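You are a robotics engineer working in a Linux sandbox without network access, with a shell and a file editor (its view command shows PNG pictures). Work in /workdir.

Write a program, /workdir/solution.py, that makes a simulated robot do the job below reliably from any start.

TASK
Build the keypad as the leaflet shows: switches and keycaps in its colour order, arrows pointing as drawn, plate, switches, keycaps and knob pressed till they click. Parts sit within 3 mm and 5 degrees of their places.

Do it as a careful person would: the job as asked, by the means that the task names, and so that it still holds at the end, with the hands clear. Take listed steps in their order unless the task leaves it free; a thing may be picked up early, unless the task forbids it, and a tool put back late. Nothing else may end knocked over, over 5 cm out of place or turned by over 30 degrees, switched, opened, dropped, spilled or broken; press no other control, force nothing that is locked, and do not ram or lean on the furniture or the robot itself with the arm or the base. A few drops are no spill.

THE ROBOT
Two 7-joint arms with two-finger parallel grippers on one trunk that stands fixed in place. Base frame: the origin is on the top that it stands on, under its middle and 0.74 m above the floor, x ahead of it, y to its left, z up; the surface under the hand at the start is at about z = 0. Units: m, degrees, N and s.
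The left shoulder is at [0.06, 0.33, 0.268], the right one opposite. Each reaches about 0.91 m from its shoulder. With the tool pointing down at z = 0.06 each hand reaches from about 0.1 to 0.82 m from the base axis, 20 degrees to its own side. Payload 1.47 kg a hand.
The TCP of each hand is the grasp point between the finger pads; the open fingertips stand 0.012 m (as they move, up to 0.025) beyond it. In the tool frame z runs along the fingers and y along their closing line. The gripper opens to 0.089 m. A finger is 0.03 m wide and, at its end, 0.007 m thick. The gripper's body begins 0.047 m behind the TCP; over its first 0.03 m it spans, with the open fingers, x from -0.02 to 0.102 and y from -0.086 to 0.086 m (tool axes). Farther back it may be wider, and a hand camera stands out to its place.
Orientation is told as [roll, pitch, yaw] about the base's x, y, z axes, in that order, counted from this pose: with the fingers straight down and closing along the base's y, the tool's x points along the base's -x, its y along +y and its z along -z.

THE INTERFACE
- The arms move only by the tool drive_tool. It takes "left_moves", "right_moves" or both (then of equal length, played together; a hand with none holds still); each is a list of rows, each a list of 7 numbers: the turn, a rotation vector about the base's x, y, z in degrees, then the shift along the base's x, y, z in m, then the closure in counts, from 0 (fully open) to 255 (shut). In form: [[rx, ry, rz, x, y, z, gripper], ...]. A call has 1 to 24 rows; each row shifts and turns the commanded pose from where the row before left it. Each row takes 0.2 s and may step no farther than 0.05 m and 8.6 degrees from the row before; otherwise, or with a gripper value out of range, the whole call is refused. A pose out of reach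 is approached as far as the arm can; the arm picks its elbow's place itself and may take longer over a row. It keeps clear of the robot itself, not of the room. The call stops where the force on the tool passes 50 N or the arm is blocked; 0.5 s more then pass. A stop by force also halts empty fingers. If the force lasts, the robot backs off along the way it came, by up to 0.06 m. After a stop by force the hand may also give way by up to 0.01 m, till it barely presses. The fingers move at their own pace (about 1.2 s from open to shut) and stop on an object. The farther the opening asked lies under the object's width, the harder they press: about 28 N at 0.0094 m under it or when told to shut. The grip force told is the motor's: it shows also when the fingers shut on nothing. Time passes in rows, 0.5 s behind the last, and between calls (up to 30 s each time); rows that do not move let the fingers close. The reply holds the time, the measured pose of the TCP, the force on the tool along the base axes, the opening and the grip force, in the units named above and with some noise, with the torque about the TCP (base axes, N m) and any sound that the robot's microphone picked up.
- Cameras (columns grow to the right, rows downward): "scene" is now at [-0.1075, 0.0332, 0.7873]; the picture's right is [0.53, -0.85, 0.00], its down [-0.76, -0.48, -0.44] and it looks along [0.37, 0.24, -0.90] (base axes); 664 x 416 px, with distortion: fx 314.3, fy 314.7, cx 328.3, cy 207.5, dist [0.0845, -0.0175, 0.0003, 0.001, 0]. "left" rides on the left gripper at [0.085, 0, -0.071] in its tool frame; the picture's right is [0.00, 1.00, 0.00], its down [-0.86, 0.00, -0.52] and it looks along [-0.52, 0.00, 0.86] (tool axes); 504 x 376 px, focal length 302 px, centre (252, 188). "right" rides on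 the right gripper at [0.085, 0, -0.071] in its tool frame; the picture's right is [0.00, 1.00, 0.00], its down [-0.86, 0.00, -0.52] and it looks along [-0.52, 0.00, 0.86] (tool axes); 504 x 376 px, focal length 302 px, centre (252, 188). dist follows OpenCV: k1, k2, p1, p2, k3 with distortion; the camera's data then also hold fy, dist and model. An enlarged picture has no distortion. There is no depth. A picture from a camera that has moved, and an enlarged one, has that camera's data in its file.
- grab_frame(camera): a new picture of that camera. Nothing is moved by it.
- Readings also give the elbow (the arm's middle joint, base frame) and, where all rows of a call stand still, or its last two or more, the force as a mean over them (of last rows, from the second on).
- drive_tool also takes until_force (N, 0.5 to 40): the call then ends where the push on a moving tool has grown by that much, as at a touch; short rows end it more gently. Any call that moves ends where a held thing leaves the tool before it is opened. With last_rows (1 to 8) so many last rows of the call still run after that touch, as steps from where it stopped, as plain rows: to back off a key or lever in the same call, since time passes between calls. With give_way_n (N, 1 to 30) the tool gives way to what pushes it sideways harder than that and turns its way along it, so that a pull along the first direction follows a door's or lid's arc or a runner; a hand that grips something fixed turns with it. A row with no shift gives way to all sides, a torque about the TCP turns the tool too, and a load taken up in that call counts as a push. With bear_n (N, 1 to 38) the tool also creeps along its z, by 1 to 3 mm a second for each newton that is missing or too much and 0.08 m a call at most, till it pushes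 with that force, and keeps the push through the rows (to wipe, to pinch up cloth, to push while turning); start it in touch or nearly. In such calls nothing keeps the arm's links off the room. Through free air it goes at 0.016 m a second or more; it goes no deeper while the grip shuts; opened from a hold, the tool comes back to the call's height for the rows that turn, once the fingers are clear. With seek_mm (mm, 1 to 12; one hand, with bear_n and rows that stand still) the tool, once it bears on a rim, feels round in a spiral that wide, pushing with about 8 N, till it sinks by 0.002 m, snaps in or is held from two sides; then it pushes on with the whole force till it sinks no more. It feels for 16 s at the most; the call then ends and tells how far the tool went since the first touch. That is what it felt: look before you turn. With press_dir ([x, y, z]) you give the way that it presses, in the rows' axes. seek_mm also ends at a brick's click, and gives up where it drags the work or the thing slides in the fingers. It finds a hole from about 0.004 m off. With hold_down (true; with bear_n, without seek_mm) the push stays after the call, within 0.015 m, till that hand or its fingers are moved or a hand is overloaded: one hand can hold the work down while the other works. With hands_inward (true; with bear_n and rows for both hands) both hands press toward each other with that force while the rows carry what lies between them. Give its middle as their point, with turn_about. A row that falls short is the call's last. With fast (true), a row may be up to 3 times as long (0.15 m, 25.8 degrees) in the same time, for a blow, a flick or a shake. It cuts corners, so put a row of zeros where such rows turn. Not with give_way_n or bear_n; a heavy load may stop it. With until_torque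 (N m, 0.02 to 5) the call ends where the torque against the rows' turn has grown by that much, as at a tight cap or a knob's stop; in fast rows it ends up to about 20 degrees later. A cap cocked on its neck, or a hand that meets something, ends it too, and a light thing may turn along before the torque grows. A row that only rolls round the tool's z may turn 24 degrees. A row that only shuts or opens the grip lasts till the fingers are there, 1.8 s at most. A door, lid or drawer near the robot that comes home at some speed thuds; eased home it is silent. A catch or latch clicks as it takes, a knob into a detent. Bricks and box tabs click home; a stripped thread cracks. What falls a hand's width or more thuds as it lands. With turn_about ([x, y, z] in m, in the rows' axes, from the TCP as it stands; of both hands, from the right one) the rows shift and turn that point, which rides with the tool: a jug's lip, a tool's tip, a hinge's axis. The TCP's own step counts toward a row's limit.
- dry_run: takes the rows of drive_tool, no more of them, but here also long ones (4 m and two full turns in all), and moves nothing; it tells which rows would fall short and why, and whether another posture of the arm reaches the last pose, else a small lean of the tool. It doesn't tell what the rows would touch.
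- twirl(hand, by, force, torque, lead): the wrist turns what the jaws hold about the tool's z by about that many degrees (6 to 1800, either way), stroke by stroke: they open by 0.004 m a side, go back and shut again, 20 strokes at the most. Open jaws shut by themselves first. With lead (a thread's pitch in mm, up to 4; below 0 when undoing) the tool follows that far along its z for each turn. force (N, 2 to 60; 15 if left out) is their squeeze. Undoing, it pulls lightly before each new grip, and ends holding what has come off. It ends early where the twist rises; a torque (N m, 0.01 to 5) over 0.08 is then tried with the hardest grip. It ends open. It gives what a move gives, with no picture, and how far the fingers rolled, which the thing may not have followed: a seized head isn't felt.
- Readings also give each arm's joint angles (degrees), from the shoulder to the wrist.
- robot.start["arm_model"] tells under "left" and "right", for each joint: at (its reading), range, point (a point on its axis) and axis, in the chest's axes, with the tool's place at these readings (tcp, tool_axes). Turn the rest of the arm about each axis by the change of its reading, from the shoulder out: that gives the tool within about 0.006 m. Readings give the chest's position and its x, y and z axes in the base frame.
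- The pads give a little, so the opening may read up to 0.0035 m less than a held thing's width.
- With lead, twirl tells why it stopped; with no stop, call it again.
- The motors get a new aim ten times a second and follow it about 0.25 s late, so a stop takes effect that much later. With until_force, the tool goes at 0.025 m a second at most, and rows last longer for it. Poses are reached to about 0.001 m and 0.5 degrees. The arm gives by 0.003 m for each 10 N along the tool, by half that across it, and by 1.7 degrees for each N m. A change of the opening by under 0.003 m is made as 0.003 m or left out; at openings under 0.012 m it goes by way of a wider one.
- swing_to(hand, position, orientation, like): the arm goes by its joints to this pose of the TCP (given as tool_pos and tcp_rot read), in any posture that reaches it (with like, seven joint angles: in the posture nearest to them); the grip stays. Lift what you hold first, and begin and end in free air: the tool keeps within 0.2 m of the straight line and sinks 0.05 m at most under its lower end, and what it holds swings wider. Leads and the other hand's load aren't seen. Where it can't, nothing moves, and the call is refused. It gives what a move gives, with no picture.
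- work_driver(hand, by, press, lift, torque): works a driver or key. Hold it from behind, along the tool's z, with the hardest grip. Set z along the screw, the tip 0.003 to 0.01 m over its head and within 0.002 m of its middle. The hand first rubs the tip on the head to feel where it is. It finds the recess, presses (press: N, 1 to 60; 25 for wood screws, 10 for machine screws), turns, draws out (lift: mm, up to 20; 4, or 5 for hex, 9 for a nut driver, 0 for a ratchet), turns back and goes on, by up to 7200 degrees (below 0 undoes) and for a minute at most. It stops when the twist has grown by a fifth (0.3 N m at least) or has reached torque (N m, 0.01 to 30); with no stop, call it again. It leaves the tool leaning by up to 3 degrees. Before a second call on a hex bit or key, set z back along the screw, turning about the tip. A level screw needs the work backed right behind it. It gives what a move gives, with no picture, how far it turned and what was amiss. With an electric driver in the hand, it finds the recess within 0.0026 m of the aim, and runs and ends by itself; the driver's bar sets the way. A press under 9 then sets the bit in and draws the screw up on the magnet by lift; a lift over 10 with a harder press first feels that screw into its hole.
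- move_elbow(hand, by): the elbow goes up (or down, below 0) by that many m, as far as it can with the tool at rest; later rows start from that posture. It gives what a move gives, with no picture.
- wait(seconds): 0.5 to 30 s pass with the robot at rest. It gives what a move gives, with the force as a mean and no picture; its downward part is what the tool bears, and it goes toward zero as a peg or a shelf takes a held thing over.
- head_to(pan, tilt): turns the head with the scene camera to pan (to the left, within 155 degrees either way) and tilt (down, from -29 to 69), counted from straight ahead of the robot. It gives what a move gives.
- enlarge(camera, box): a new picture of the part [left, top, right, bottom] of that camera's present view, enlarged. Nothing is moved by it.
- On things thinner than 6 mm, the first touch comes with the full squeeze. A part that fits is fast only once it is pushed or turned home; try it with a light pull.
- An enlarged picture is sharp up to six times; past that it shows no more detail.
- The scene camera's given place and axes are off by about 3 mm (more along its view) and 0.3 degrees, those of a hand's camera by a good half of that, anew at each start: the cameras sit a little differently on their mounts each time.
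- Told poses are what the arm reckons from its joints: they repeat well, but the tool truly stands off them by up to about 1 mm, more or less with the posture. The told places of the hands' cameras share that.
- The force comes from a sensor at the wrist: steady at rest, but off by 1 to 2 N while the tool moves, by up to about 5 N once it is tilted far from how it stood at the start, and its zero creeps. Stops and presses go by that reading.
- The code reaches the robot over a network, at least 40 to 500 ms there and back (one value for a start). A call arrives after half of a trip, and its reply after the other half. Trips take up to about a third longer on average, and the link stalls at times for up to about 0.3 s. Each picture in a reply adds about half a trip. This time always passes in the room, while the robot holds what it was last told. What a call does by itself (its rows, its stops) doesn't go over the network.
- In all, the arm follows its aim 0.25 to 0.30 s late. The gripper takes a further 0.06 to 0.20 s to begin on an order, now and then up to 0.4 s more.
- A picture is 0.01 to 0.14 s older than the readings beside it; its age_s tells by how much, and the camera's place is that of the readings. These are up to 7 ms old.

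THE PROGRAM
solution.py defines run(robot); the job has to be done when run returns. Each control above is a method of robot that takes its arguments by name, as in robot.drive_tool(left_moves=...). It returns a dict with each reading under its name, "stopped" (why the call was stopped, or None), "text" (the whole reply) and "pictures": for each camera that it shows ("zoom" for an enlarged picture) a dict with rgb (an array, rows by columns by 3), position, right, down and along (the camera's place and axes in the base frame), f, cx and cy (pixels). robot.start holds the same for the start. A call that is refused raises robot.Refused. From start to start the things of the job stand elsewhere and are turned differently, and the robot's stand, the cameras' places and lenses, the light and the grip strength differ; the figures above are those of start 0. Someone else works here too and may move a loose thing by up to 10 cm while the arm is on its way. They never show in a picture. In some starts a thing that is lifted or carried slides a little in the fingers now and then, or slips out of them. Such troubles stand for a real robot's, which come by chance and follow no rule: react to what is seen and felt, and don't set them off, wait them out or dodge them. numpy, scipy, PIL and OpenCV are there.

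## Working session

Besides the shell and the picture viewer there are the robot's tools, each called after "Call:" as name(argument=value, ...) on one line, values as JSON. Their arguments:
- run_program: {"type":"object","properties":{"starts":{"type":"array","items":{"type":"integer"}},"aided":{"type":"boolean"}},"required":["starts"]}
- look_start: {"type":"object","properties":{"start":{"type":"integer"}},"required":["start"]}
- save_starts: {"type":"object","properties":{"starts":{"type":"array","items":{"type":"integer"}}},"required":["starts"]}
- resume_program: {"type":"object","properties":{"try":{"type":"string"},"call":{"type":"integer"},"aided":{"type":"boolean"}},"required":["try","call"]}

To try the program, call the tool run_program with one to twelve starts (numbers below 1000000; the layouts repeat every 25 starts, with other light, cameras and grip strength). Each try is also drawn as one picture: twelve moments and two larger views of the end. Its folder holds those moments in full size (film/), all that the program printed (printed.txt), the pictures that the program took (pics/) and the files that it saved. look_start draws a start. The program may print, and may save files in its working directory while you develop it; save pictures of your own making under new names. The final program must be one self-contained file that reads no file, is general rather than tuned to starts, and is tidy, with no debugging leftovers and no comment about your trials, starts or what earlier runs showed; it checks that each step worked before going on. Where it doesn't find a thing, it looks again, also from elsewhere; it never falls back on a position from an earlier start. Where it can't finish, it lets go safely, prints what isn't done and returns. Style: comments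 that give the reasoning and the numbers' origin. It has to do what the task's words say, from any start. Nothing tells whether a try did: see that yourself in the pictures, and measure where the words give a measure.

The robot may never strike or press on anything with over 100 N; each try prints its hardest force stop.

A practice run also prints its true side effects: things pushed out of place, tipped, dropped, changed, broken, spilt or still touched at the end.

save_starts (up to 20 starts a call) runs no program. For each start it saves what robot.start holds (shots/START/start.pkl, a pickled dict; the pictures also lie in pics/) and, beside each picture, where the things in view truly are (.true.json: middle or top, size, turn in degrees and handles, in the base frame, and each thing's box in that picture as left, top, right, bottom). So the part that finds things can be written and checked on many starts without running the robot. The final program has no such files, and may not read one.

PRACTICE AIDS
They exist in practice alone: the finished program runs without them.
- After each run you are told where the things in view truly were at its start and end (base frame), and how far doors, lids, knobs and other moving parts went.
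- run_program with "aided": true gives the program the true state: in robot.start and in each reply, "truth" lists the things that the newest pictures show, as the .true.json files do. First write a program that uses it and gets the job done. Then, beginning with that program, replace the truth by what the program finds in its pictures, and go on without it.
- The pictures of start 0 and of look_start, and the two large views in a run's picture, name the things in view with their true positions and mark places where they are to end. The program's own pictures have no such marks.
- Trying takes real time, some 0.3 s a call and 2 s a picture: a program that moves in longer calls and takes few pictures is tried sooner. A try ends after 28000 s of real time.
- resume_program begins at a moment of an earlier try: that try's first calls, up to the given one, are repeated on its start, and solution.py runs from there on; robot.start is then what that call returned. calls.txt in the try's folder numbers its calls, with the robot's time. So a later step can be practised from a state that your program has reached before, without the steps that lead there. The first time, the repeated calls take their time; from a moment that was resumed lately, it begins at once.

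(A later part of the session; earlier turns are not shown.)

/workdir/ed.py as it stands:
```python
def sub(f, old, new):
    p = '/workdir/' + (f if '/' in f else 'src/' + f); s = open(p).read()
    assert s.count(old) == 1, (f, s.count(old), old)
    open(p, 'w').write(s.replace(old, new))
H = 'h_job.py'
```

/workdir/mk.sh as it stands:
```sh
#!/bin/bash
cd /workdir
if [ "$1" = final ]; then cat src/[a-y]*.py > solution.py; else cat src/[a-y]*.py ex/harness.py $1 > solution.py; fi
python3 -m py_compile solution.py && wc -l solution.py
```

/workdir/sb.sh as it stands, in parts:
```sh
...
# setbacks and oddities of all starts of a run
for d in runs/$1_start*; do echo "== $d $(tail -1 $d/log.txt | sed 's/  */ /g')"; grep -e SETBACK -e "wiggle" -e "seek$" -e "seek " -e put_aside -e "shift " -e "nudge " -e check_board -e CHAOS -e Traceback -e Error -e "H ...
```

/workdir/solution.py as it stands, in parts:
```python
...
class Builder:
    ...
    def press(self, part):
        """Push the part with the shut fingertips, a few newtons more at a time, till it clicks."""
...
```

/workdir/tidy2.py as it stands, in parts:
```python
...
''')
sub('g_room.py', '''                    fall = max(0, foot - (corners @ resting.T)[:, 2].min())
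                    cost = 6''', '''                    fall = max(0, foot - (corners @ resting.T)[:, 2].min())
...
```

Call:
run_program(starts=[27,31,29,45,32,26,28,47,46,34])

```text
start 27: the program ran to its end; ended at 538 s after 345 calls; force stops 0; side effects: none; picture: runs/077_start27/film.png
truly, at the start (base frame, m): keypad case middle [0.203, 0.164, 0.01], turned 5.0 degrees; keypad board middle [0.112, -0.052, 0.017], turned -121.0 degrees; switch plate middle [0.217, 0.027, 0.017], turned -96.0 degrees; red key switch middle [0.372, 0.223, 0.008], turned 153.0 degrees; blue key switch middle [0.325, 0.253, 0.008], turned -65.0 degrees; brown key switch middle [0.345, 0.421, 0.014], turned 9.0 degrees; green keycap middle [0.332, 0.33, 0.012], turned 116.0 degrees; orange keycap middle [0.058, 0.13, 0.006], turned 57.0 degrees; purple keycap middle [0.306, 0.149, 0.006], turned 79.0 degrees; volume knob middle [0.106, 0.203, 0.008], turned -78.0 degrees; phone case pack middle [0.698, -0.033, 0.248], turned -90.0 degrees; leaflet middle [0.499, 0.189, 0.133], turned -90.0 degrees; earphone pack middle [0.688, -0.187, 0.248], turned -90.0 degrees; switch holder middle [0.248, 0.359, 0.003], turned -88.0 degrees; plate holder middle [0.217, 0.027, 0.007], turned -96.0 degrees; scrap tray middle [0.26, -0.19, 0.013], turned -90.0 degrees
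truly, at the end (base frame, m): keypad case middle [0.246, 0.177, 0.01], turned 20.0 degrees; keypad board middle [0.246, 0.176, 0.022], turned 20.0 degrees; switch plate middle [0.246, 0.177, 0.019], turned 20.0 degrees; red key switch middle [0.372, 0.223, 0.008], turned 153.0 degrees; blue key switch middle [0.325, 0.253, 0.008], turned -65.0 degrees; green keycap middle [0.332, 0.33, 0.012], turned 116.0 degrees; orange keycap middle [0.058, 0.13, 0.006], turned 57.0 degrees; purple keycap middle [0.305, 0.148, 0.006], turned 78.0 degrees; volume knob middle [0.106, 0.203, 0.008], turned -78.0 degrees; clear dome middle [0.295, -0.503, 0.026], turned -90.0 degrees; leaflet middle [0.499, -0.4, 0.133], turned -90.0 degrees; camera parts holder middle [0.23, -0.545, 0.003], turned -90.0 degrees; switch holder middle [0.248, 0.359, 0.003], turned -88.0 degrees; leaflet middle [0.499, 0.189, 0.133], turned -90.0 degrees; cable pack middle [0.704, -0.34, 0.248], turned -90.0 degrees

start 31: the program ran to its end; ended at 570 s after 323 calls; force stops 0; side effects: none; picture: runs/077_start31/film.png
truly, at the start (base frame, m): keypad case middle [0.307, 0.144, 0.01], turned 26.0 degrees; keypad board middle [0.193, 0.291, 0.016], turned -91.0 degrees; switch plate middle [0.22, -0.01, 0.017], turned -90.0 degrees; red key switch middle [0.315, 0.238, 0.008], turned 158.0 degrees; yellow key switch middle [0.072, 0.159, 0.008], turned -42.0 degrees; green keycap middle [0.238, 0.285, 0.012], turned 13.0 degrees; orange keycap middle [0.222, 0.323, 0.012], turned 169.0 degrees; purple keycap middle [0.202, 0.186, 0.006], turned 0.0 degrees; teal keycap middle [0.117, 0.233, 0.006], turned -111.0 degrees; volume knob middle [0.093, 0.102, 0.008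], turned -86.0 degrees; leaflet middle [0.5, 0.187, 0.133], turned -88.0 degrees; switch holder middle [0.268, 0.348, 0.003], turned -93.0 degrees; phone case pack middle [0.698, -0.034, 0.248], turned -90.0 degrees; holder pack middle [0.7, -0.034, 0.488], turned -90.0 degrees; plate holder middle [0.22, -0.01, 0.007], turned -90.0 degrees; earphone pack middle [0.687, -0.187, 0.248], turned -90.0 degrees
truly, at the end (base frame, m): keypad case middle [0.344, 0.141, 0.01], turned 71.0 degrees; keypad board middle [0.344, 0.141, 0.022], turned 71.0 degrees; switch plate middle [0.344, 0.141, 0.019], turned 71.0 degrees; red key switch middle [0.317, 0.243, 0.008], turned 158.0 degrees; blue key switch middle [0.259, 0.352, 0.014], turned 34.0 degrees; brown key switch middle [0.307, 0.461, 0.008], turned 121.0 degrees; yellow key switch middle [0.072, 0.159, 0.008], turned -42.0 degrees; green keycap middle [0.238, 0.285, 0.012], turned 13.0 degrees; orange keycap middle [0.222, 0.323, 0.012], turned 169.0 degrees; purple keycap middle [0.194, 0.195, 0.006], turned 13.0 degrees; teal keycap middle [0.117, 0.233, 0.006], turned -111.0 degrees; volume knob middle [0.093, 0.102, 0.008], turned -86.0 degrees; clear dome middle [0.295, -0.503, 0.026], turned -90.0 degrees; leaflet middle [0.499, -0.4, 0.133], turned -90.0 degrees; switch holder middle [0.268, 0.348, 0.003], turned -93.0 degrees; camera parts holder middle [0.23, -0.545, 0.003], turned -90.0 degrees

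start 29: the program ran to its end; ended at 412 s after 228 calls; force stops 0; side effects: none; picture: runs/077_start29/film.png
truly, at the start (base frame, m): keypad case middle [0.311, 0.211, 0.01], turned 51.0 degrees; keypad board middle [0.151, -0.026, 0.015], turned -162.0 degrees; switch plate middle [0.286, 0.036, 0.017], turned -96.0 degrees; red key switch middle [0.103, 0.238, 0.008], turned 94.0 degrees; blue key switch middle [0.406, 0.254, 0.008], turned 127.0 degrees; brown key switch middle [0.198, 0.266, 0.008], turned -129.0 degrees; green keycap middle [0.303, 0.511, 0.006], turned 175.0 degrees; orange keycap middle [0.408, 0.488, 0.006], turned 25.0 degrees; purple keycap middle [0.301, 0.38, 0.012], turned 91.0 degrees; teal keycap middle [0.366, 0.328, 0.012], turned -63.0 degrees; volume knob middle [0.199, 0.186, 0.008], turned 11.0 degrees; plate holder middle [0.286, 0.036, 0.007], turned -96.0 degrees; leaflet middle [0.543, 0.234, 0.133], turned -92.0 degrees; scrap tray middle [0.31, -0.14, 0.013], turned -90.0 degrees; phone case pack middle [0.748, 0.016, 0.248], turned -90.0 degrees; switch holder middle [0.27, 0.387, 0.003], turned -90.0 degrees
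truly, at the end (base frame, m): keypad case middle [0.311, 0.211, 0.01], turned 51.0 degrees; keypad board middle [0.311, 0.211, 0.022], turned 51.0 degrees; switch plate middle [0.311, 0.211, 0.019], turned 51.0 degrees; red key switch middle [0.103, 0.238, 0.008], turned 94.0 degrees; blue key switch middle [0.406, 0.254, 0.008], turned 127.0 degrees; brown key switch middle [0.198, 0.266, 0.008], turned -129.0 degrees; orange keycap middle [0.408, 0.488, 0.006], turned 25.0 degrees; teal keycap middle [0.366, 0.328, 0.012], turned -63.0 degrees; volume knob middle [0.199, 0.186, 0.008], turned 11.0 degrees; clear dome middle [0.345, -0.453, 0.026], turned -90.0 degrees; camera parts holder middle [0.28, -0.495, 0.003], turned -90.0 degrees; leaflet middle [0.549, -0.35, 0.133], turned -90.0 degrees; switch holder middle [0.27, 0.387, 0.003], turned -90.0 degrees

start 45: the program ran to its end; ended at 474 s after 302 calls; force stops 0; side effects: none; picture: runs/077_start45/film.png
truly, at the start (base frame, m): keypad case middle [0.189, 0.167, 0.01], turned -141.0 degrees; keypad board middle [0.198, 0.004, 0.019], turned 13.0 degrees; switch plate middle [0.32, -0.01, 0.017], turned -90.0 degrees; red key switch middle [0.394, 0.153, 0.008], turned 25.0 degrees; blue key switch middle [0.323, 0.466, 0.008], turned 64.0 degrees; brown key switch middle [0.303, 0.424, 0.007], turned 26.0 degrees; yellow key switch middle [0.395, 0.335, 0.014], turned -156.0 degrees; green keycap middle [0.458, 0.356, 0.006], turned -177.0 degrees; orange keycap middle [0.278, 0.455, 0.006], turned -49.0 degrees; purple keycap middle [0.357, 0.11, 0.006], turned 156.0 degrees; teal keycap middle [0.415, 0.242, 0.006], turned -11.0 degrees; volume knob middle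 [0.064, 0.07, 0.008], turned -95.0 degrees; leaflet middle [0.599, 0.17, 0.133], turned -90.0 degrees; plate holder middle [0.32, -0.01, 0.007], turned -90.0 degrees; switch holder middle [0.32, 0.337, 0.003], turned -90.0 degrees; scrap tray middle [0.36, -0.19, 0.013], turned -90.0 degrees
truly, at the end (base frame, m): keypad case middle [0.318, 0.194, 0.01], turned -141.0 degrees; keypad board middle [0.318, 0.194, 0.022], turned -141.0 degrees; switch plate middle [0.318, 0.194, 0.019], turned -141.0 degrees; red key switch middle [0.394, 0.153, 0.008], turned 25.0 degrees; yellow key switch middle [0.395, 0.335, 0.014], turned -156.0 degrees; green keycap middle [0.458, 0.356, 0.006], turned -177.0 degrees; purple keycap middle [0.357, 0.11, 0.006], turned 156.0 degrees; teal keycap middle [0.415, 0.242, 0.006], turned -11.0 degrees; volume knob middle [0.064, 0.07, 0.008], turned -95.0 degrees; clear dome middle [0.395, -0.503, 0.026], turned -90.0 degrees; camera parts holder middle [0.33, -0.545, 0.003], turned -90.0 degrees; leaflet middle [0.599, -0.4, 0.133], turned -90.0 degrees; switch holder middle [0.32, 0.337, 0.003], turned -90.0 degrees; new lens middle [0.25, -0.23, 0.012], turned -90.0 degrees

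start 32: the program ran to its end; ended at 451 s after 278 calls; force stops 0; side effects: none; picture: runs/077_start32/film.png
truly, at the start (base frame, m): keypad case middle [0.29, 0.224, 0.01], turned -85.0 degrees; keypad board middle [0.218, -0.041, 0.015], turned 92.0 degrees; switch plate middle [0.308, 0.042, 0.017], turned -97.0 degrees; red key switch middle [0.353, 0.231, 0.008], turned 94.0 degrees; blue key switch middle [0.396, 0.259, 0.008], turned 69.0 degrees; yellow key switch middle [0.211, 0.267, 0.008], turned -152.0 degrees; green keycap middle [0.129, 0.252, 0.006], turned -30.0 degrees; purple keycap middle [0.105, 0.09, 0.006], turned 162.0 degrees; teal keycap middle [0.402, 0.194, 0.006], turned 91.0 degrees; volume knob middle [0.146, 0.116, 0.008], turned 115.0 degrees; phone case pack middle [0.748, 0.016, 0.248], turned -90.0 degrees; leaflet middle [0.54, 0.226, 0.133], turned -90.0 degrees; earphone pack middle [0.738, -0.137, 0.248], turned -90.0 degrees; switch holder middle [0.26, 0.411, 0.003], turned -76.0 degrees; plate holder middle [0.308, 0.042, 0.007], turned -97.0 degrees; scrap tray middle [0.31, -0.14, 0.013], turned -90.0 degrees
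truly, at the end (base frame, m): keypad case middle [0.287, 0.263, 0.01], turned -86.0 degrees; keypad board middle [0.287, 0.264, 0.022], turned -86.0 degrees; switch plate middle [0.287, 0.263, 0.019], turned -86.0 degrees; red key switch middle [0.353, 0.231, 0.008], turned 94.0 degrees; blue key switch middle [0.396, 0.259, 0.008], turned 69.0 degrees; yellow key switch middle [0.211, 0.267, 0.008], turned -152.0 degrees; green keycap middle [0.129, 0.252, 0.006], turned -30.0 degrees; purple keycap middle [0.105, 0.09, 0.006], turned 162.0 degrees; teal keycap middle [0.402, 0.194, 0.006], turned 91.0 degrees; volume knob middle [0.146, 0.116, 0.008], turned 115.0 degrees; clear dome middle [0.345, -0.453, 0.026], turned -90.0 degrees; camera parts holder middle [0.28, -0.495, 0.003], turned -90.0 degrees; leaflet middle [0.54, 0.226, 0.133], turned -90.0 degrees; switch holder middle [0.26, 0.411, 0.003], turned -76.0 degrees; leaflet middle [0.549, -0.35, 0.133], turned -90.0 degrees

start 26: the program ran to its end; ended at 299 s after 211 calls; force stops 0; side effects: none; picture: runs/077_start26/film.png
truly, at the start (base frame, m): keypad case middle [0.269, 0.158, 0.01], turned 30.0 degrees; keypad board middle [0.174, -0.058, 0.015], turned -38.0 degrees; switch plate middle [0.3, 0.001, 0.017], turned -86.0 degrees; red key switch middle [0.294, 0.48, 0.008], turned -170.0 degrees; blue key switch middle [0.369, 0.322, 0.014], turned 151.0 degrees; yellow key switch middle [0.366, 0.147, 0.008], turned 79.0 degrees; green keycap middle [0.274, 0.427, 0.006], turned 119.0 degrees; orange keycap middle [0.443, 0.032, 0.006], turned -84.0 degrees; purple keycap middle [0.374, 0.415, 0.006], turned 151.0 degrees; teal keycap middle [0.417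, 0.152, 0.006], turned -161.0 degrees; volume knob middle [0.157, 0.169, 0.008], turned 171.0 degrees; leaflet middle [0.599, 0.17, 0.133], turned -90.0 degrees; phone case pack middle [0.798, -0.034, 0.248], turned -90.0 degrees; plate holder middle [0.3, 0.001, 0.007], turned -86.0 degrees; earphone pack middle [0.787, -0.187, 0.248], turned -90.0 degrees; scrap tray middle [0.36, -0.19, 0.013], turned -90.0 degrees
truly, at the end (base frame, m): keypad case middle [0.269, 0.158, 0.01], turned 30.0 degrees; keypad board middle [0.268, 0.157, 0.022], turned 30.0 degrees; switch plate middle [0.269, 0.158, 0.019], turned 30.0 degrees; blue key switch middle [0.369, 0.322, 0.014], turned 151.0 degrees; yellow key switch middle [0.366, 0.147, 0.008], turned 79.0 degrees; orange keycap middle [0.443, 0.032, 0.006], turned -84.0 degrees; purple keycap middle [0.374, 0.415, 0.006], turned 151.0 degrees; teal keycap middle [0.417, 0.152, 0.006], turned -161.0 degrees; volume knob middle [0.157, 0.169, 0.008], turned 171.0 degrees; clear dome middle [0.395, -0.503, 0.026], turned -90.0 degrees; camera parts holder middle [0.33, -0.545, 0.003], turned -90.0 degrees; leaflet middle [0.599, -0.4, 0.133], turned -90.0 degrees; new lens middle [0.25, -0.23, 0.012], turned -90.0 degrees; switch holder middle [0.327, 0.301, 0.003], turned -93.0 degrees

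start 28: the program ran to its end; ended at 511 s after 286 calls; force stops 0; side effects: none; picture: runs/077_start28/film.png
truly, at the start (base frame, m): keypad case middle [0.268, 0.229, 0.01], turned -77.0 degrees; keypad board middle [0.38, 0.143, 0.014], turned 23.0 degrees; switch plate middle [0.27, 0.04, 0.017], turned -90.0 degrees; red key switch middle [0.168, 0.212, 0.008], turned -166.0 degrees; blue key switch middle [0.375, 0.363, 0.014], turned 176.0 degrees; brown key switch middle [0.073, 0.248, 0.008], turned 38.0 degrees; yellow key switch middle [0.119, 0.184, 0.008], turned 141.0 degrees; green keycap middle [0.394, 0.4, 0.008], turned 15.0 degrees; orange keycap middle [0.401, 0.282, 0.006], turned 88.0 degrees; volume knob middle [0.151, 0.258, 0.008], turned -22.0 degrees; phone case pack middle [0.748, 0.016, 0.248], turned -90.0 degrees; holder pack middle [0.75, 0.016, 0.488], turned -90.0 degrees; earphone pack middle [0.738, -0.137, 0.248], turned -90.0 degrees; card reader pack middle [0.745, 0.17, 0.488], turned -90.0 degrees; leaflet middle [0.551, 0.23, 0.133], turned -91.0 degrees; card reader pack middle [0.747, -0.137, 0.488], turned -90.0 degrees
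truly, at the end (base frame, m): keypad case middle [0.39, 0.194, 0.01], turned -98.0 degrees; keypad board middle [0.39, 0.194, 0.022], turned -98.0 degrees; switch plate middle [0.39, 0.194, 0.019], turned -98.0 degrees; red key switch middle [0.168, 0.212, 0.008], turned -166.0 degrees; blue key switch middle [0.375, 0.363, 0.014], turned 176.0 degrees; brown key switch middle [0.073, 0.248, 0.008], turned 38.0 degrees; yellow key switch middle [0.119, 0.184, 0.008], turned 141.0 degrees; green keycap middle [0.394, 0.4, 0.008], turned 15.0 degrees; orange keycap middle [0.401, 0.282, 0.006], turned 88.0 degrees; purple keycap middle [0.29, 0.517, 0.006], turned 5.0 degrees; volume knob middle [0.151, 0.258, 0.008], turned -22.0 degrees; clear dome middle [0.345, -0.453, 0.026], turned -90.0 degrees; camera parts holder middle [0.28, -0.495, 0.003], turned -90.0 degrees; leaflet middle [0.549, -0.35, 0.133], turned -90.0 degrees; switch holder middle [0.272, 0.384, 0.003], turned -91.0 degrees; phone case pack middle [0.753, 0.323, 0.488], turned -90.0 degrees

start 47: the program ran to its end; ended at 394 s after 235 calls; force stops 0; side effects: none; picture: runs/077_start47/film.png
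truly, at the start (base frame, m): keypad case middle [0.346, 0.225, 0.01], turned -42.0 degrees; keypad board middle [0.201, 0.135, 0.016], turned -98.0 degrees; switch plate middle [0.315, 0.062, 0.017], turned -89.0 degrees; red key switch middle [0.45, 0.2, 0.008], turned 115.0 degrees; blue key switch middle [0.232, 0.279, 0.008], turned 61.0 degrees; brown key switch middle [0.336, 0.482, 0.008], turned 133.0 degrees; green keycap middle [0.431, 0.529, 0.006], turned -174.0 degrees; orange keycap middle [0.334, 0.406, 0.012], turned 132.0 degrees; volume knob middle [0.133, 0.056, 0.008], turned 78.0 degrees; switch holder middle [0.32, 0.379, 0.003], turned -90.0 degrees; plate holder middle [0.315, 0.062, 0.007], turned -89.0 degrees; leaflet middle [0.58, 0.272, 0.133], turned -91.0 degrees; scrap tray middle [0.36, -0.14, 0.013], turned -90.0 degrees; phone case pack middle [0.798, 0.016, 0.248], turned -90.0 degrees; new lens middle [0.25, -0.18, 0.012], turned -90.0 degrees; holder pack middle [0.8, 0.016, 0.488], turned -90.0 degrees
truly, at the end (base frame, m): keypad case middle [0.346, 0.225, 0.01], turned -42.0 degrees; keypad board middle [0.346, 0.225, 0.022], turned -42.0 degrees; switch plate middle [0.346, 0.225, 0.019], turned -42.0 degrees; red key switch middle [0.45, 0.2, 0.008], turned 115.0 degrees; blue key switch middle [0.232, 0.279, 0.008], turned 61.0 degrees; brown key switch middle [0.336, 0.482, 0.008], turned 133.0 degrees; green keycap middle [0.431, 0.529, 0.006], turned -174.0 degrees; orange keycap middle [0.334, 0.406, 0.012], turned 132.0 degrees; volume knob middle [0.133, 0.056, 0.008], turned 78.0 degrees; switch holder middle [0.32, 0.379, 0.003], turned -90.0 degrees; clear dome middle [0.395, -0.453, 0.026], turned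 -90.0 degrees; camera parts holder middle [0.33, -0.495, 0.003], turned -90.0 degrees; leaflet middle [0.58, 0.272, 0.133], turned -91.0 degrees; leaflet middle [0.599, -0.35, 0.133], turned -90.0 degrees

start 46: the program ran to its end; ended at 753 s after 409 calls; force stops 0; side effects: none; picture: runs/077_start46/film.png
truly, at the start (base frame, m): keypad case middle [0.31, 0.215, 0.01], turned -89.0 degrees; keypad board middle [0.139, 0.241, 0.01], turned -17.0 degrees; switch plate middle [0.289, 0.047, 0.017], turned -92.0 degrees; blue key switch middle [0.234, 0.252, 0.008], turned -31.0 degrees; brown key switch middle [0.374, 0.177, 0.008], turned 120.0 degrees; yellow key switch middle [0.409, 0.216, 0.008], turned 137.0 degrees; green keycap middle [0.14, 0.074, 0.006], turned -11.0 degrees; orange keycap middle [0.175, 0.308, 0.006], turned -159.0 degrees; purple keycap middle [0.303, 0.52, 0.006], turned -50.0 degrees; volume knob middle [0.371, 0.298, 0.008], turned -160.0 degrees; leaflet middle [0.577, 0.278, 0.133], turned -94.0 degrees; plate holder middle [0.289, 0.047, 0.007], turned -92.0 degrees; phone case pack middle [0.798, 0.017, 0.248], turned -90.0 degrees; scrap tray middle [0.36, -0.14, 0.013], turned -90.0 degrees; switch holder middle [0.311, 0.426, 0.003], turned -80.0 degrees; earphone pack middle [0.788, -0.137, 0.248], turned -90.0 degrees
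truly, at the end (base frame, m): keypad case middle [0.31, 0.215, 0.01], turned -89.0 degrees; keypad board middle [0.311, 0.215, 0.022], turned -89.0 degrees; switch plate middle [0.31, 0.215, 0.019], turned -89.0 degrees; blue key switch middle [0.234, 0.252, 0.008], turned -31.0 degrees; brown key switch middle [0.374, 0.177, 0.008], turned 120.0 degrees; yellow key switch middle [0.409, 0.216, 0.008], turned 137.0 degrees; green keycap middle [0.137, 0.04, 0.006], turned 138.0 degrees; orange keycap middle [0.175, 0.308, 0.006], turned -159.0 degrees; purple keycap middle [0.303, 0.52, 0.006], turned -50.0 degrees; volume knob middle [0.371, 0.298, 0.008], turned -160.0 degrees; clear dome middle [0.395, -0.453, 0.026], turned -90.0 degrees; camera parts holder middle [0.33, -0.495, 0.003], turned -90.0 degrees; switch holder middle [0.311, 0.426, 0.003], turned -80.0 degrees; leaflet middle [0.599, -0.35, 0.133], turned -90.0 degrees; leaflet middle [0.577, 0.278, 0.133], turned -94.0 degrees

start 34: the program ran to its end; ended at 353 s after 246 calls; force stops 0; side effects: none; picture: runs/077_start34/film.png
truly, at the start (base frame, m): keypad case middle [0.15, 0.261, 0.01], turned 89.0 degrees; keypad board middle [0.196, -0.148, 0.02], turned 28.0 degrees; switch plate middle [0.299, -0.101, 0.017], turned -97.0 degrees; red key switch middle [0.095, 0.099, 0.008], turned -120.0 degrees; blue key switch middle [0.268, 0.36, 0.008], turned -170.0 degrees; brown key switch middle [0.32, 0.264, 0.014], turned -65.0 degrees; yellow key switch middle [0.431, 0.077, 0.008], turned 64.0 degrees; green keycap middle [0.136, -0.052, 0.006], turned -161.0 degrees; orange keycap middle [0.373, 0.019, 0.006], turned 86.0 degrees; purple keycap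 middle [0.526, 0.352, 0.006], turned -40.0 degrees; teal keycap middle [0.382, 0.12, 0.006], turned -166.0 degrees; volume knob middle [0.14, 0.061, 0.008], turned 72.0 degrees; leaflet middle [0.596, 0.106, 0.133], turned -91.0 degrees; plate holder middle [0.299, -0.101, 0.007], turned -97.0 degrees; phone case pack middle [0.798, -0.134, 0.248], turned -90.0 degrees; switch holder middle [0.318, 0.239, 0.003], turned -91.0 degrees
truly, at the end (base frame, m): keypad case middle [0.219, 0.094, 0.01], turned 88.0 degrees; keypad board middle [0.219, 0.094, 0.022], turned 88.0 degrees; switch plate middle [0.219, 0.094, 0.019], turned 88.0 degrees; red key switch middle [0.095, 0.099, 0.008], turned -120.0 degrees; blue key switch middle [0.268, 0.36, 0.008], turned -170.0 degrees; brown key switch middle [0.32, 0.264, 0.014], turned -65.0 degrees; yellow key switch middle [0.431, 0.077, 0.008], turned 64.0 degrees; green keycap middle [0.136, -0.052, 0.006], turned -161.0 degrees; orange keycap middle [0.373, 0.019, 0.006], turned 86.0 degrees; purple keycap middle [0.526, 0.352, 0.006], turned -40.0 degrees; teal keycap middle [0.382, 0.12, 0.006], turned -166.0 degrees; volume knob middle [0.14, 0.061, 0.008], turned 72.0 degrees; clear dome middle [0.395, -0.603, 0.026], turned -90.0 degrees; camera parts holder middle [0.33, -0.645, 0.003], turned -90.0 degrees; new lens middle [0.25, -0.33, 0.012], turned -90.0 degrees; leaflet middle [0.598, -0.5, 0.133], turned -90.0 degrees
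```

```bash
cd /workdir; for d in runs/077_start*; do echo "== $d $(cat $d/printed.txt)"; awk '/CHAOS/{p=1} p' $d/log.txt | grep -e CHAOS -e "see plate" -e "shift " -e put_aside -e SETBACK -e "nudge " -e "HEARD" -e "seated False" | grep -v "the chaos" | sed -e 's/  */ /g' -e 's/ q=.*//' -e 's/^\[ *\([0-9]*\) *[0-9]*\]/\1/' -e 's/see plate//' -e 's/CHAOS dropped plate.*/DROP/' -e 's/\.[0-9]//g' -e 's/SETBACK the/!/' | cut -c1-60 | tr '\n' ';'; echo; done
```

```text
== runs/077_start26 
82 DROP;100  (279,128,13 y13 t19);100 shift plate;104  (278,128,13 y13 t18);110 put_aside;125  (128,78,-0 y72 t0);134 DROP;153  (218,111,16 y44 t11);153 shift plate;157  (217,111,17 y44 t11);162 put_aside;177  (128,77,-0 y75 t0);201 HEARD snap [-2, 4, 18];
== runs/077_start27 
135 DROP;153  (243,112,12 y-31 t5);153 shift plate;157  (243,112,12 y-30 t5);162 put_aside;184  (164,-19,10 y-15 t9);189 put_aside;196 ! arm was stopped on its way;212  (242,-43,5 y-16 t0);221  (242,-43,5 y-15 t0);229 DROP;251  (258,128,11 y8 t12);252 shift plate;256  (259,128,11 y8 t12);257 nudge plate;280  (260,118,9 y10 t6);280 shift plate;284  (260,119,9 y10 t7);290 put_aside;309  (264,-29,5 y10 t0);335 HEARD snap [-5, 4, 23];
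== runs/077_start28 
89 DROP;108  (268,228,22 y-76 t1);108 shift plate;112  (267,228,21 y-76 t1);117 put_aside;132  (380,195,-0 y-91 t0);141 DROP;159  (322,213,9 y-83 t20);159 shift plate;163  (322,212,8 y-83 t20);163 nudge plate;185  (327,213,5 y-82 t12);185 shift plate;189  (326,212,6 y-82 t13);189 nudge plate;214  (300,212,1 y-83 t1);215 shift case;224 put_aside;249  (299,212,-0 y-83 t0);276 HEARD snap [-5, 3, 27];
== runs/077_start29 
85 DROP;103  (307,210,23 y51 t5);103 shift plate;107  (308,210,21 y51 t6);112 put_aside;127  (119,78,0 y81 t0);135 DROP;155  (299,178,19 y54 t10);168 shift plate;172  (300,178,19 y54 t11);177 put_aside;192  (119,77,0 y84 t0);218 HEARD snap [-4, 2, 20];
== runs/077_start31 
105 DROP;121  (284,83,14 y-16 t16);121 shift plate;125  (285,83,13 y-16 t17);125 nudge plate;147  (259,66,6 y2 t4);147 shift plate;151  (260,67,6 y2 t5);156 put_aside;177  (381,474,-0 y-26 t0);187 DROP;209  (252,193,5 y39 t14);218  (252,193,7 y39 t15);220 shift plate;224  (252,193,7 y39 t15);226 nudge plate;249  (257,183,-0 y34 t1);254  (257,183,0 y34 t0);256 shift plate;260  (257,183,0 y34 t0);272 put_aside;285  (257,184,0 y33 t0);313 HEARD snap [-5, 5, 26];
== runs/077_start32 
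89 DROP;107  (323,161,13 y-107 t17);107 shift plate;111  (322,159,14 y-107 t17);117 put_aside;132  (129,5,0 y-107 t0);141 DROP;160  (264,167,13 y-61 t21);160 shift plate;164  (263,165,14 y-61 t22);173 put_aside;176 shift plate;180  (265,173,8 y-55 t35);184  (268,167,12 y-46 t13);188  (267,164,22 y-49 t16);192  (264,169,1 y-51 t21);192 ! plate has moved;208  (256,184,10 y-46 t16);208 shift plate;212  (254,182,10 y-46 t16);218 put_aside;234  (129,13,0 y73 t0);239  (129,14,0 y73 t0);269 HEARD snap [-5, 1, 22];
== runs/077_start34 
112 DROP;128  (250,28,12 y24 t22);128 shift plate;132  (250,28,12 y24 t22);137 put_aside;155  (309,69,-0 y53 t0);164 DROP;181  (222,95,18 y90 t2);181 shift plate;185  (222,95,18 y90 t2);190 put_aside;208  (309,77,-0 y90 t0);236 HEARD snap [-4, 6, 29];
== runs/077_start45 
83 DROP;102  (240,100,7 y-122 t3);111  (240,100,3 y-122 t3);116 put_aside;129  (138,4,-0 y-107 t0);137 DROP;156  (195,120,13 y-140 t19);156 shift plate;160  (194,120,9 y-141 t23);160 nudge plate;183  (199,115,9 y-141 t19);183 shift plate;187  (198,115,8 y-141 t19);187 nudge plate;210  (200,111,7 y-141 t13);210 shift plate;214  (200,112,6 y-141 t13);214 nudge plate;239  (203,111,0 y-141 t0);239 shift plate;243  (203,112,-0 y-141 t0);253 put_aside;268  (202,112,-0 y-141 t0);292 HEARD snap [-6, 2, 22];
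== runs/077_start46 
168 DROP;186  (311,216,18 y-89 t0);186 shift plate;190  (311,215,17 y-89 t0);195 put_aside;199 ! plate slips in the fingers;221  (442,305,0 y-83 t0);230  (442,305,-0 y-83 t0);236 put_aside;246  (155,-65,-0 y-9 t0);254 DROP;273  (314,197,26 y-77 t9);286 shift plate;290  (313,196,28 y-77 t14);296 put_aside;311  (156,-65,-0 y-3 t0);319 ! arm was stopped on its way;338  (317,188,19 y-115 t2);348 shift plate;352  (316,187,19 y-115 t2);358 put_aside;373  (146,-56,-0 y-10 t0);399 HEARD snap [-5, 3, 25];
== runs/077_start47 
84 DROP;103  (346,180,11 y-54 t9);114 shift plate;118  (346,181,14 y-54 t12);123 put_aside;141  (138,-29,-0 y-55 t0);150 DROP;168  (327,156,4 y-44 t4);177  (327,155,4 y-44 t4);181  (326,155,4 y-44 t4);187 put_aside;197  (138,-29,-0 y-59 t0);225 HEARD snap [-6, 2, 30];
```

```bash
cd /workdir && diff -u -r src_068 src | grep -v "^diff\|^---\|^+++" | grep "^[+-]" | cut -c1-125; ./mk.sh final && awk 'length>120' solution.py | wc -l && python3 -m pyflakes solution.py 2>&1 | head; grep -n -i -E "trial|start [0-9]|run [0-9]|debug|pickle|open\(|truth|layout" solution.py; cp solution.py final_078.py; cp -r src src_078; md5sum solution.py
```

```text
+        self.stopped = False  # the last move ended at a touch or a blockage, rather than at a limit of the arm
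-            if reply["stopped"] or any("out of reach" in key for key in reply):
+            self.stopped = bool(reply["stopped"])
+            if self.stopped or any("out of reach" in key for key in reply):
-        """Go slowly to T; True if something was touched on the way."""
+        """Go slowly to T; True if something was touched on the way, or the arm stayed short."""
+# The sixth joint, 90 mm thick, stands 76 mm off the tool's axis on whichever side the arm chooses.
+WRIST_POINTS = np.vstack([ring(160, -175), ring(240, -220), ring(240, -290)])
+def stay_above(heights, poses, points):
+    """For each pose: whether all points stay above the map."""
+    placed = points @ np.swapaxes(poses[..., :3, :3], -1, -2) + poses[..., None, :3, 3]
+    return np.all(placed[..., 2] > heights[cell_of(placed)], -1)
+
+
-        """For each pose: whether all points stay above everything."""
-        placed = points @ np.swapaxes(poses[..., :3, :3], -1, -2) + poses[..., None, :3, 3]
-        return np.all(placed[..., 2] > self.limits[margin][cell_of(placed)], -1)
+        return stay_above(self.limits[margin], poses, points)
+IN_SIGHT = ((0.07, -0.11), (0.47, 0.54))  # corners of the part of the table that is well seen from the first three
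-        self.holders = np.zeros(GRID.shape[:2], np.float32)
+        self.holders, self.leaflets = np.zeros((2, *GRID.shape[:2]), np.float32)
+    def reaches(self, poses):
+        """A quick test of tool poses: they lie in the arm's range, and its wrist stays off the leaflets."""
+        return self.hand.reaches(poses) & stay_above(self.leaflets, poses, WRIST_POINTS)
+
-            if obstacles.clear(between, points).all() and hand.reaches(between[1:]).all():
+            if obstacles.clear(between, points).all() and self.reaches(between[1:]).all():
-        return poses[self.hand.reaches(poses) & self.obstacles().clear(poses, hand_points(0, FULL_OPENING))]
+        return poses[self.reaches(poses) & self.obstacles().clear(poses, hand_points(0, FULL_OPENING))]
+            self.leaflets = overview.leaflets
-        # The upright tool stays 12 mm farther from the arm's axis than it has to, for seeking and for corrections.
-        return [grasp for grasp, goal in goals if self.hand.reaches(goal) and self.hand.polar(goal)[0] > 0.195
+        # Nearer than 0.205 m to its axis, the arm's elbow is folded to its end and it can neither seek nor press.
+        return [grasp for grasp, goal in goals if self.reaches(goal) and self.hand.polar(goal)[0] > 0.205
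-            free = np.flatnonzero(hand.reaches(goals) & (goals[:, 2, 2] < -0.69))
+            free = np.flatnonzero(self.reaches(goals) & (goals[:, 2, 2] < -0.69))
-        return (obstacles.clear(stroke, ahead, "grazing") & self.hand.reaches(stroke @ grasp.tool)
+        return (obstacles.clear(stroke, ahead, "grazing") & self.reaches(stroke @ grasp.tool)
-                poses = self.route(T @ grasp.tool @ BACK, [T @ pose((x, 0, 0)) @ grasp.tool for x in (0, grasp.tow)])
+                stroke = [T @ pose((x, 0, 0)) @ grasp.tool for x in (0, grasp.tow)]
+                poses = not self.barred(stroke[0]) and self.route(stroke[0] @ BACK, stroke)
-            short = hand.T[2, 3] - goal[2, 3]
-            if short > 1.5 * MM:
-                self.note_touch()
-                raise Setback(f"a finger met something beside the {part.name}")
+            if hand.T[2, 3] > goal[2, 3] + 1.5 * MM:
+                self.note_stop(goal)
+                raise Setback(f"the fingers don't get down to the {part.name}")
-    def note_touch(self):
-        """Something unseen stands under the fingers or their load: keep off that spot from now on."""
+    def note_stop(self, goal):
+        """The hand has stayed above goal. If it touched something that wasn't seen, keep off that spot from now on."""
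+        if not self.hand.stopped:
+            return self.unreached.append(goal)
-    def free_places(self, part, yaw):
-        """Level poses for the part on the bare table, those with much room and a short way there first."""
-        taken = (self.obstacles(part).heights > 0) | (np.abs(GRID - WORK_PLACE) > (0.2, 0.25)).any(-1)
+    def free_places(self, part, yaw, ground):
+        """Level poses for the part on nothing higher than ground, those with much room and a short way there first."""
+        heights = self.obstacles(part).heights
+        taken = (heights > ground + MM) | ((GRID < IN_SIGHT[0]) | (GRID > IN_SIGHT[1])).any(-1)
+        taken |= np.linalg.norm(GRID - self.hand.base, axis=-1) < 0.18  # too near for the upright hand
+        cost += 0.3 * (spots[:, 1] > 0.39)  # farther left, the table is seen from one lookout only
-                T = flat(*spot, 0, yaw + change)
-                if room[cell_of(apply(T, outline))].min() > 0.008:
-                    yield T
+                cells = cell_of(apply(flat(*spot, 0, yaw + change), outline))
+                if room[cells].min() > 0.008:
+                    yield flat(*spot, heights[cells].max(), yaw + change)
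-        offered = []
-        for choosy in (True, False):
-            for T in self.free_places(part, yaw + yaw_of(hand.T @ pose(rotation=DOWN))):
+        # A crowded table may have room for a long part only on a holder. The case has to stand on the table itself.
+        offered, grounds = [], (0,) if part is self.keypad else (0, HOLDER_TOP)
+        for choosy, ground in product((True, False), grounds):
+            for T in self.free_places(part, yaw + yaw_of(hand.T @ pose(rotation=DOWN)), ground):
-                if hand.reaches(T @ tool) and obstacles.clear(raised(T @ tool, 5 * MM), points):
+                if self.reaches(T @ tool) and obstacles.clear(raised(T @ tool, 5 * MM), points):
-            self.note_touch()
+            self.note_stop(raised(hover, -HOVER))
-            part.T = flat(*apply(part.T, part.middle)[:2], 0, yaw_of(part.T))
+            middle = apply(part.T, part.middle)
+            part.T = flat(*middle[:2], self.holders[cell_of(middle)], yaw_of(part.T))
-            if hand.reaches(stroke).all() and obstacles.clear(stroke, points, "narrow").all():
+            if self.reaches(stroke).all() and obstacles.clear(stroke, points, "narrow").all():
-        return quality > 0.55 and is_near(T, seat, 2.2, 4, part.kind == "knob")
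+        # In flat light a part shows little more than its outline. That is enough for one that has clicked.
+        clicked = part in self.built and part.kind != "board"
+        return quality > (0.45 if clicked else 0.55) and is_near(T, seat, 2.2, 4, part.kind == "knob")
2030 solution.py
0
python3.13: No module named pyflakes
54d62a3f43583981f4414c8ff7ec49cf  solution.py
```

```bash
cd /workdir && python3 - <<'E'
from ed import *
sub('g_room.py', "# The sixth joint, 90 mm thick, stands 76 mm off the tool's axis on whichever side the arm chooses.\n",
 "# By the arm's model the sixth joint stands 76 mm off the tool's axis, on any side; 44 mm are allowed for its housing.\n")
sub(H, "# Nearer than 0.205 m to its axis, the arm's elbow is folded to its end and it can neither seek nor press.",
 "# Nearer than 0.205 m to the arm's axis the elbow is folded to its end, with no play left to seek or to press.")
E
./mk.sh final && awk 'length>120' solution.py | wc -l; cp solution.py final_078.py; rm -r src_078; cp -r src src_078; md5sum solution.py
```

```text
2030 solution.py
0
b37437a95279ddc255838087fde249f2  solution.py
```

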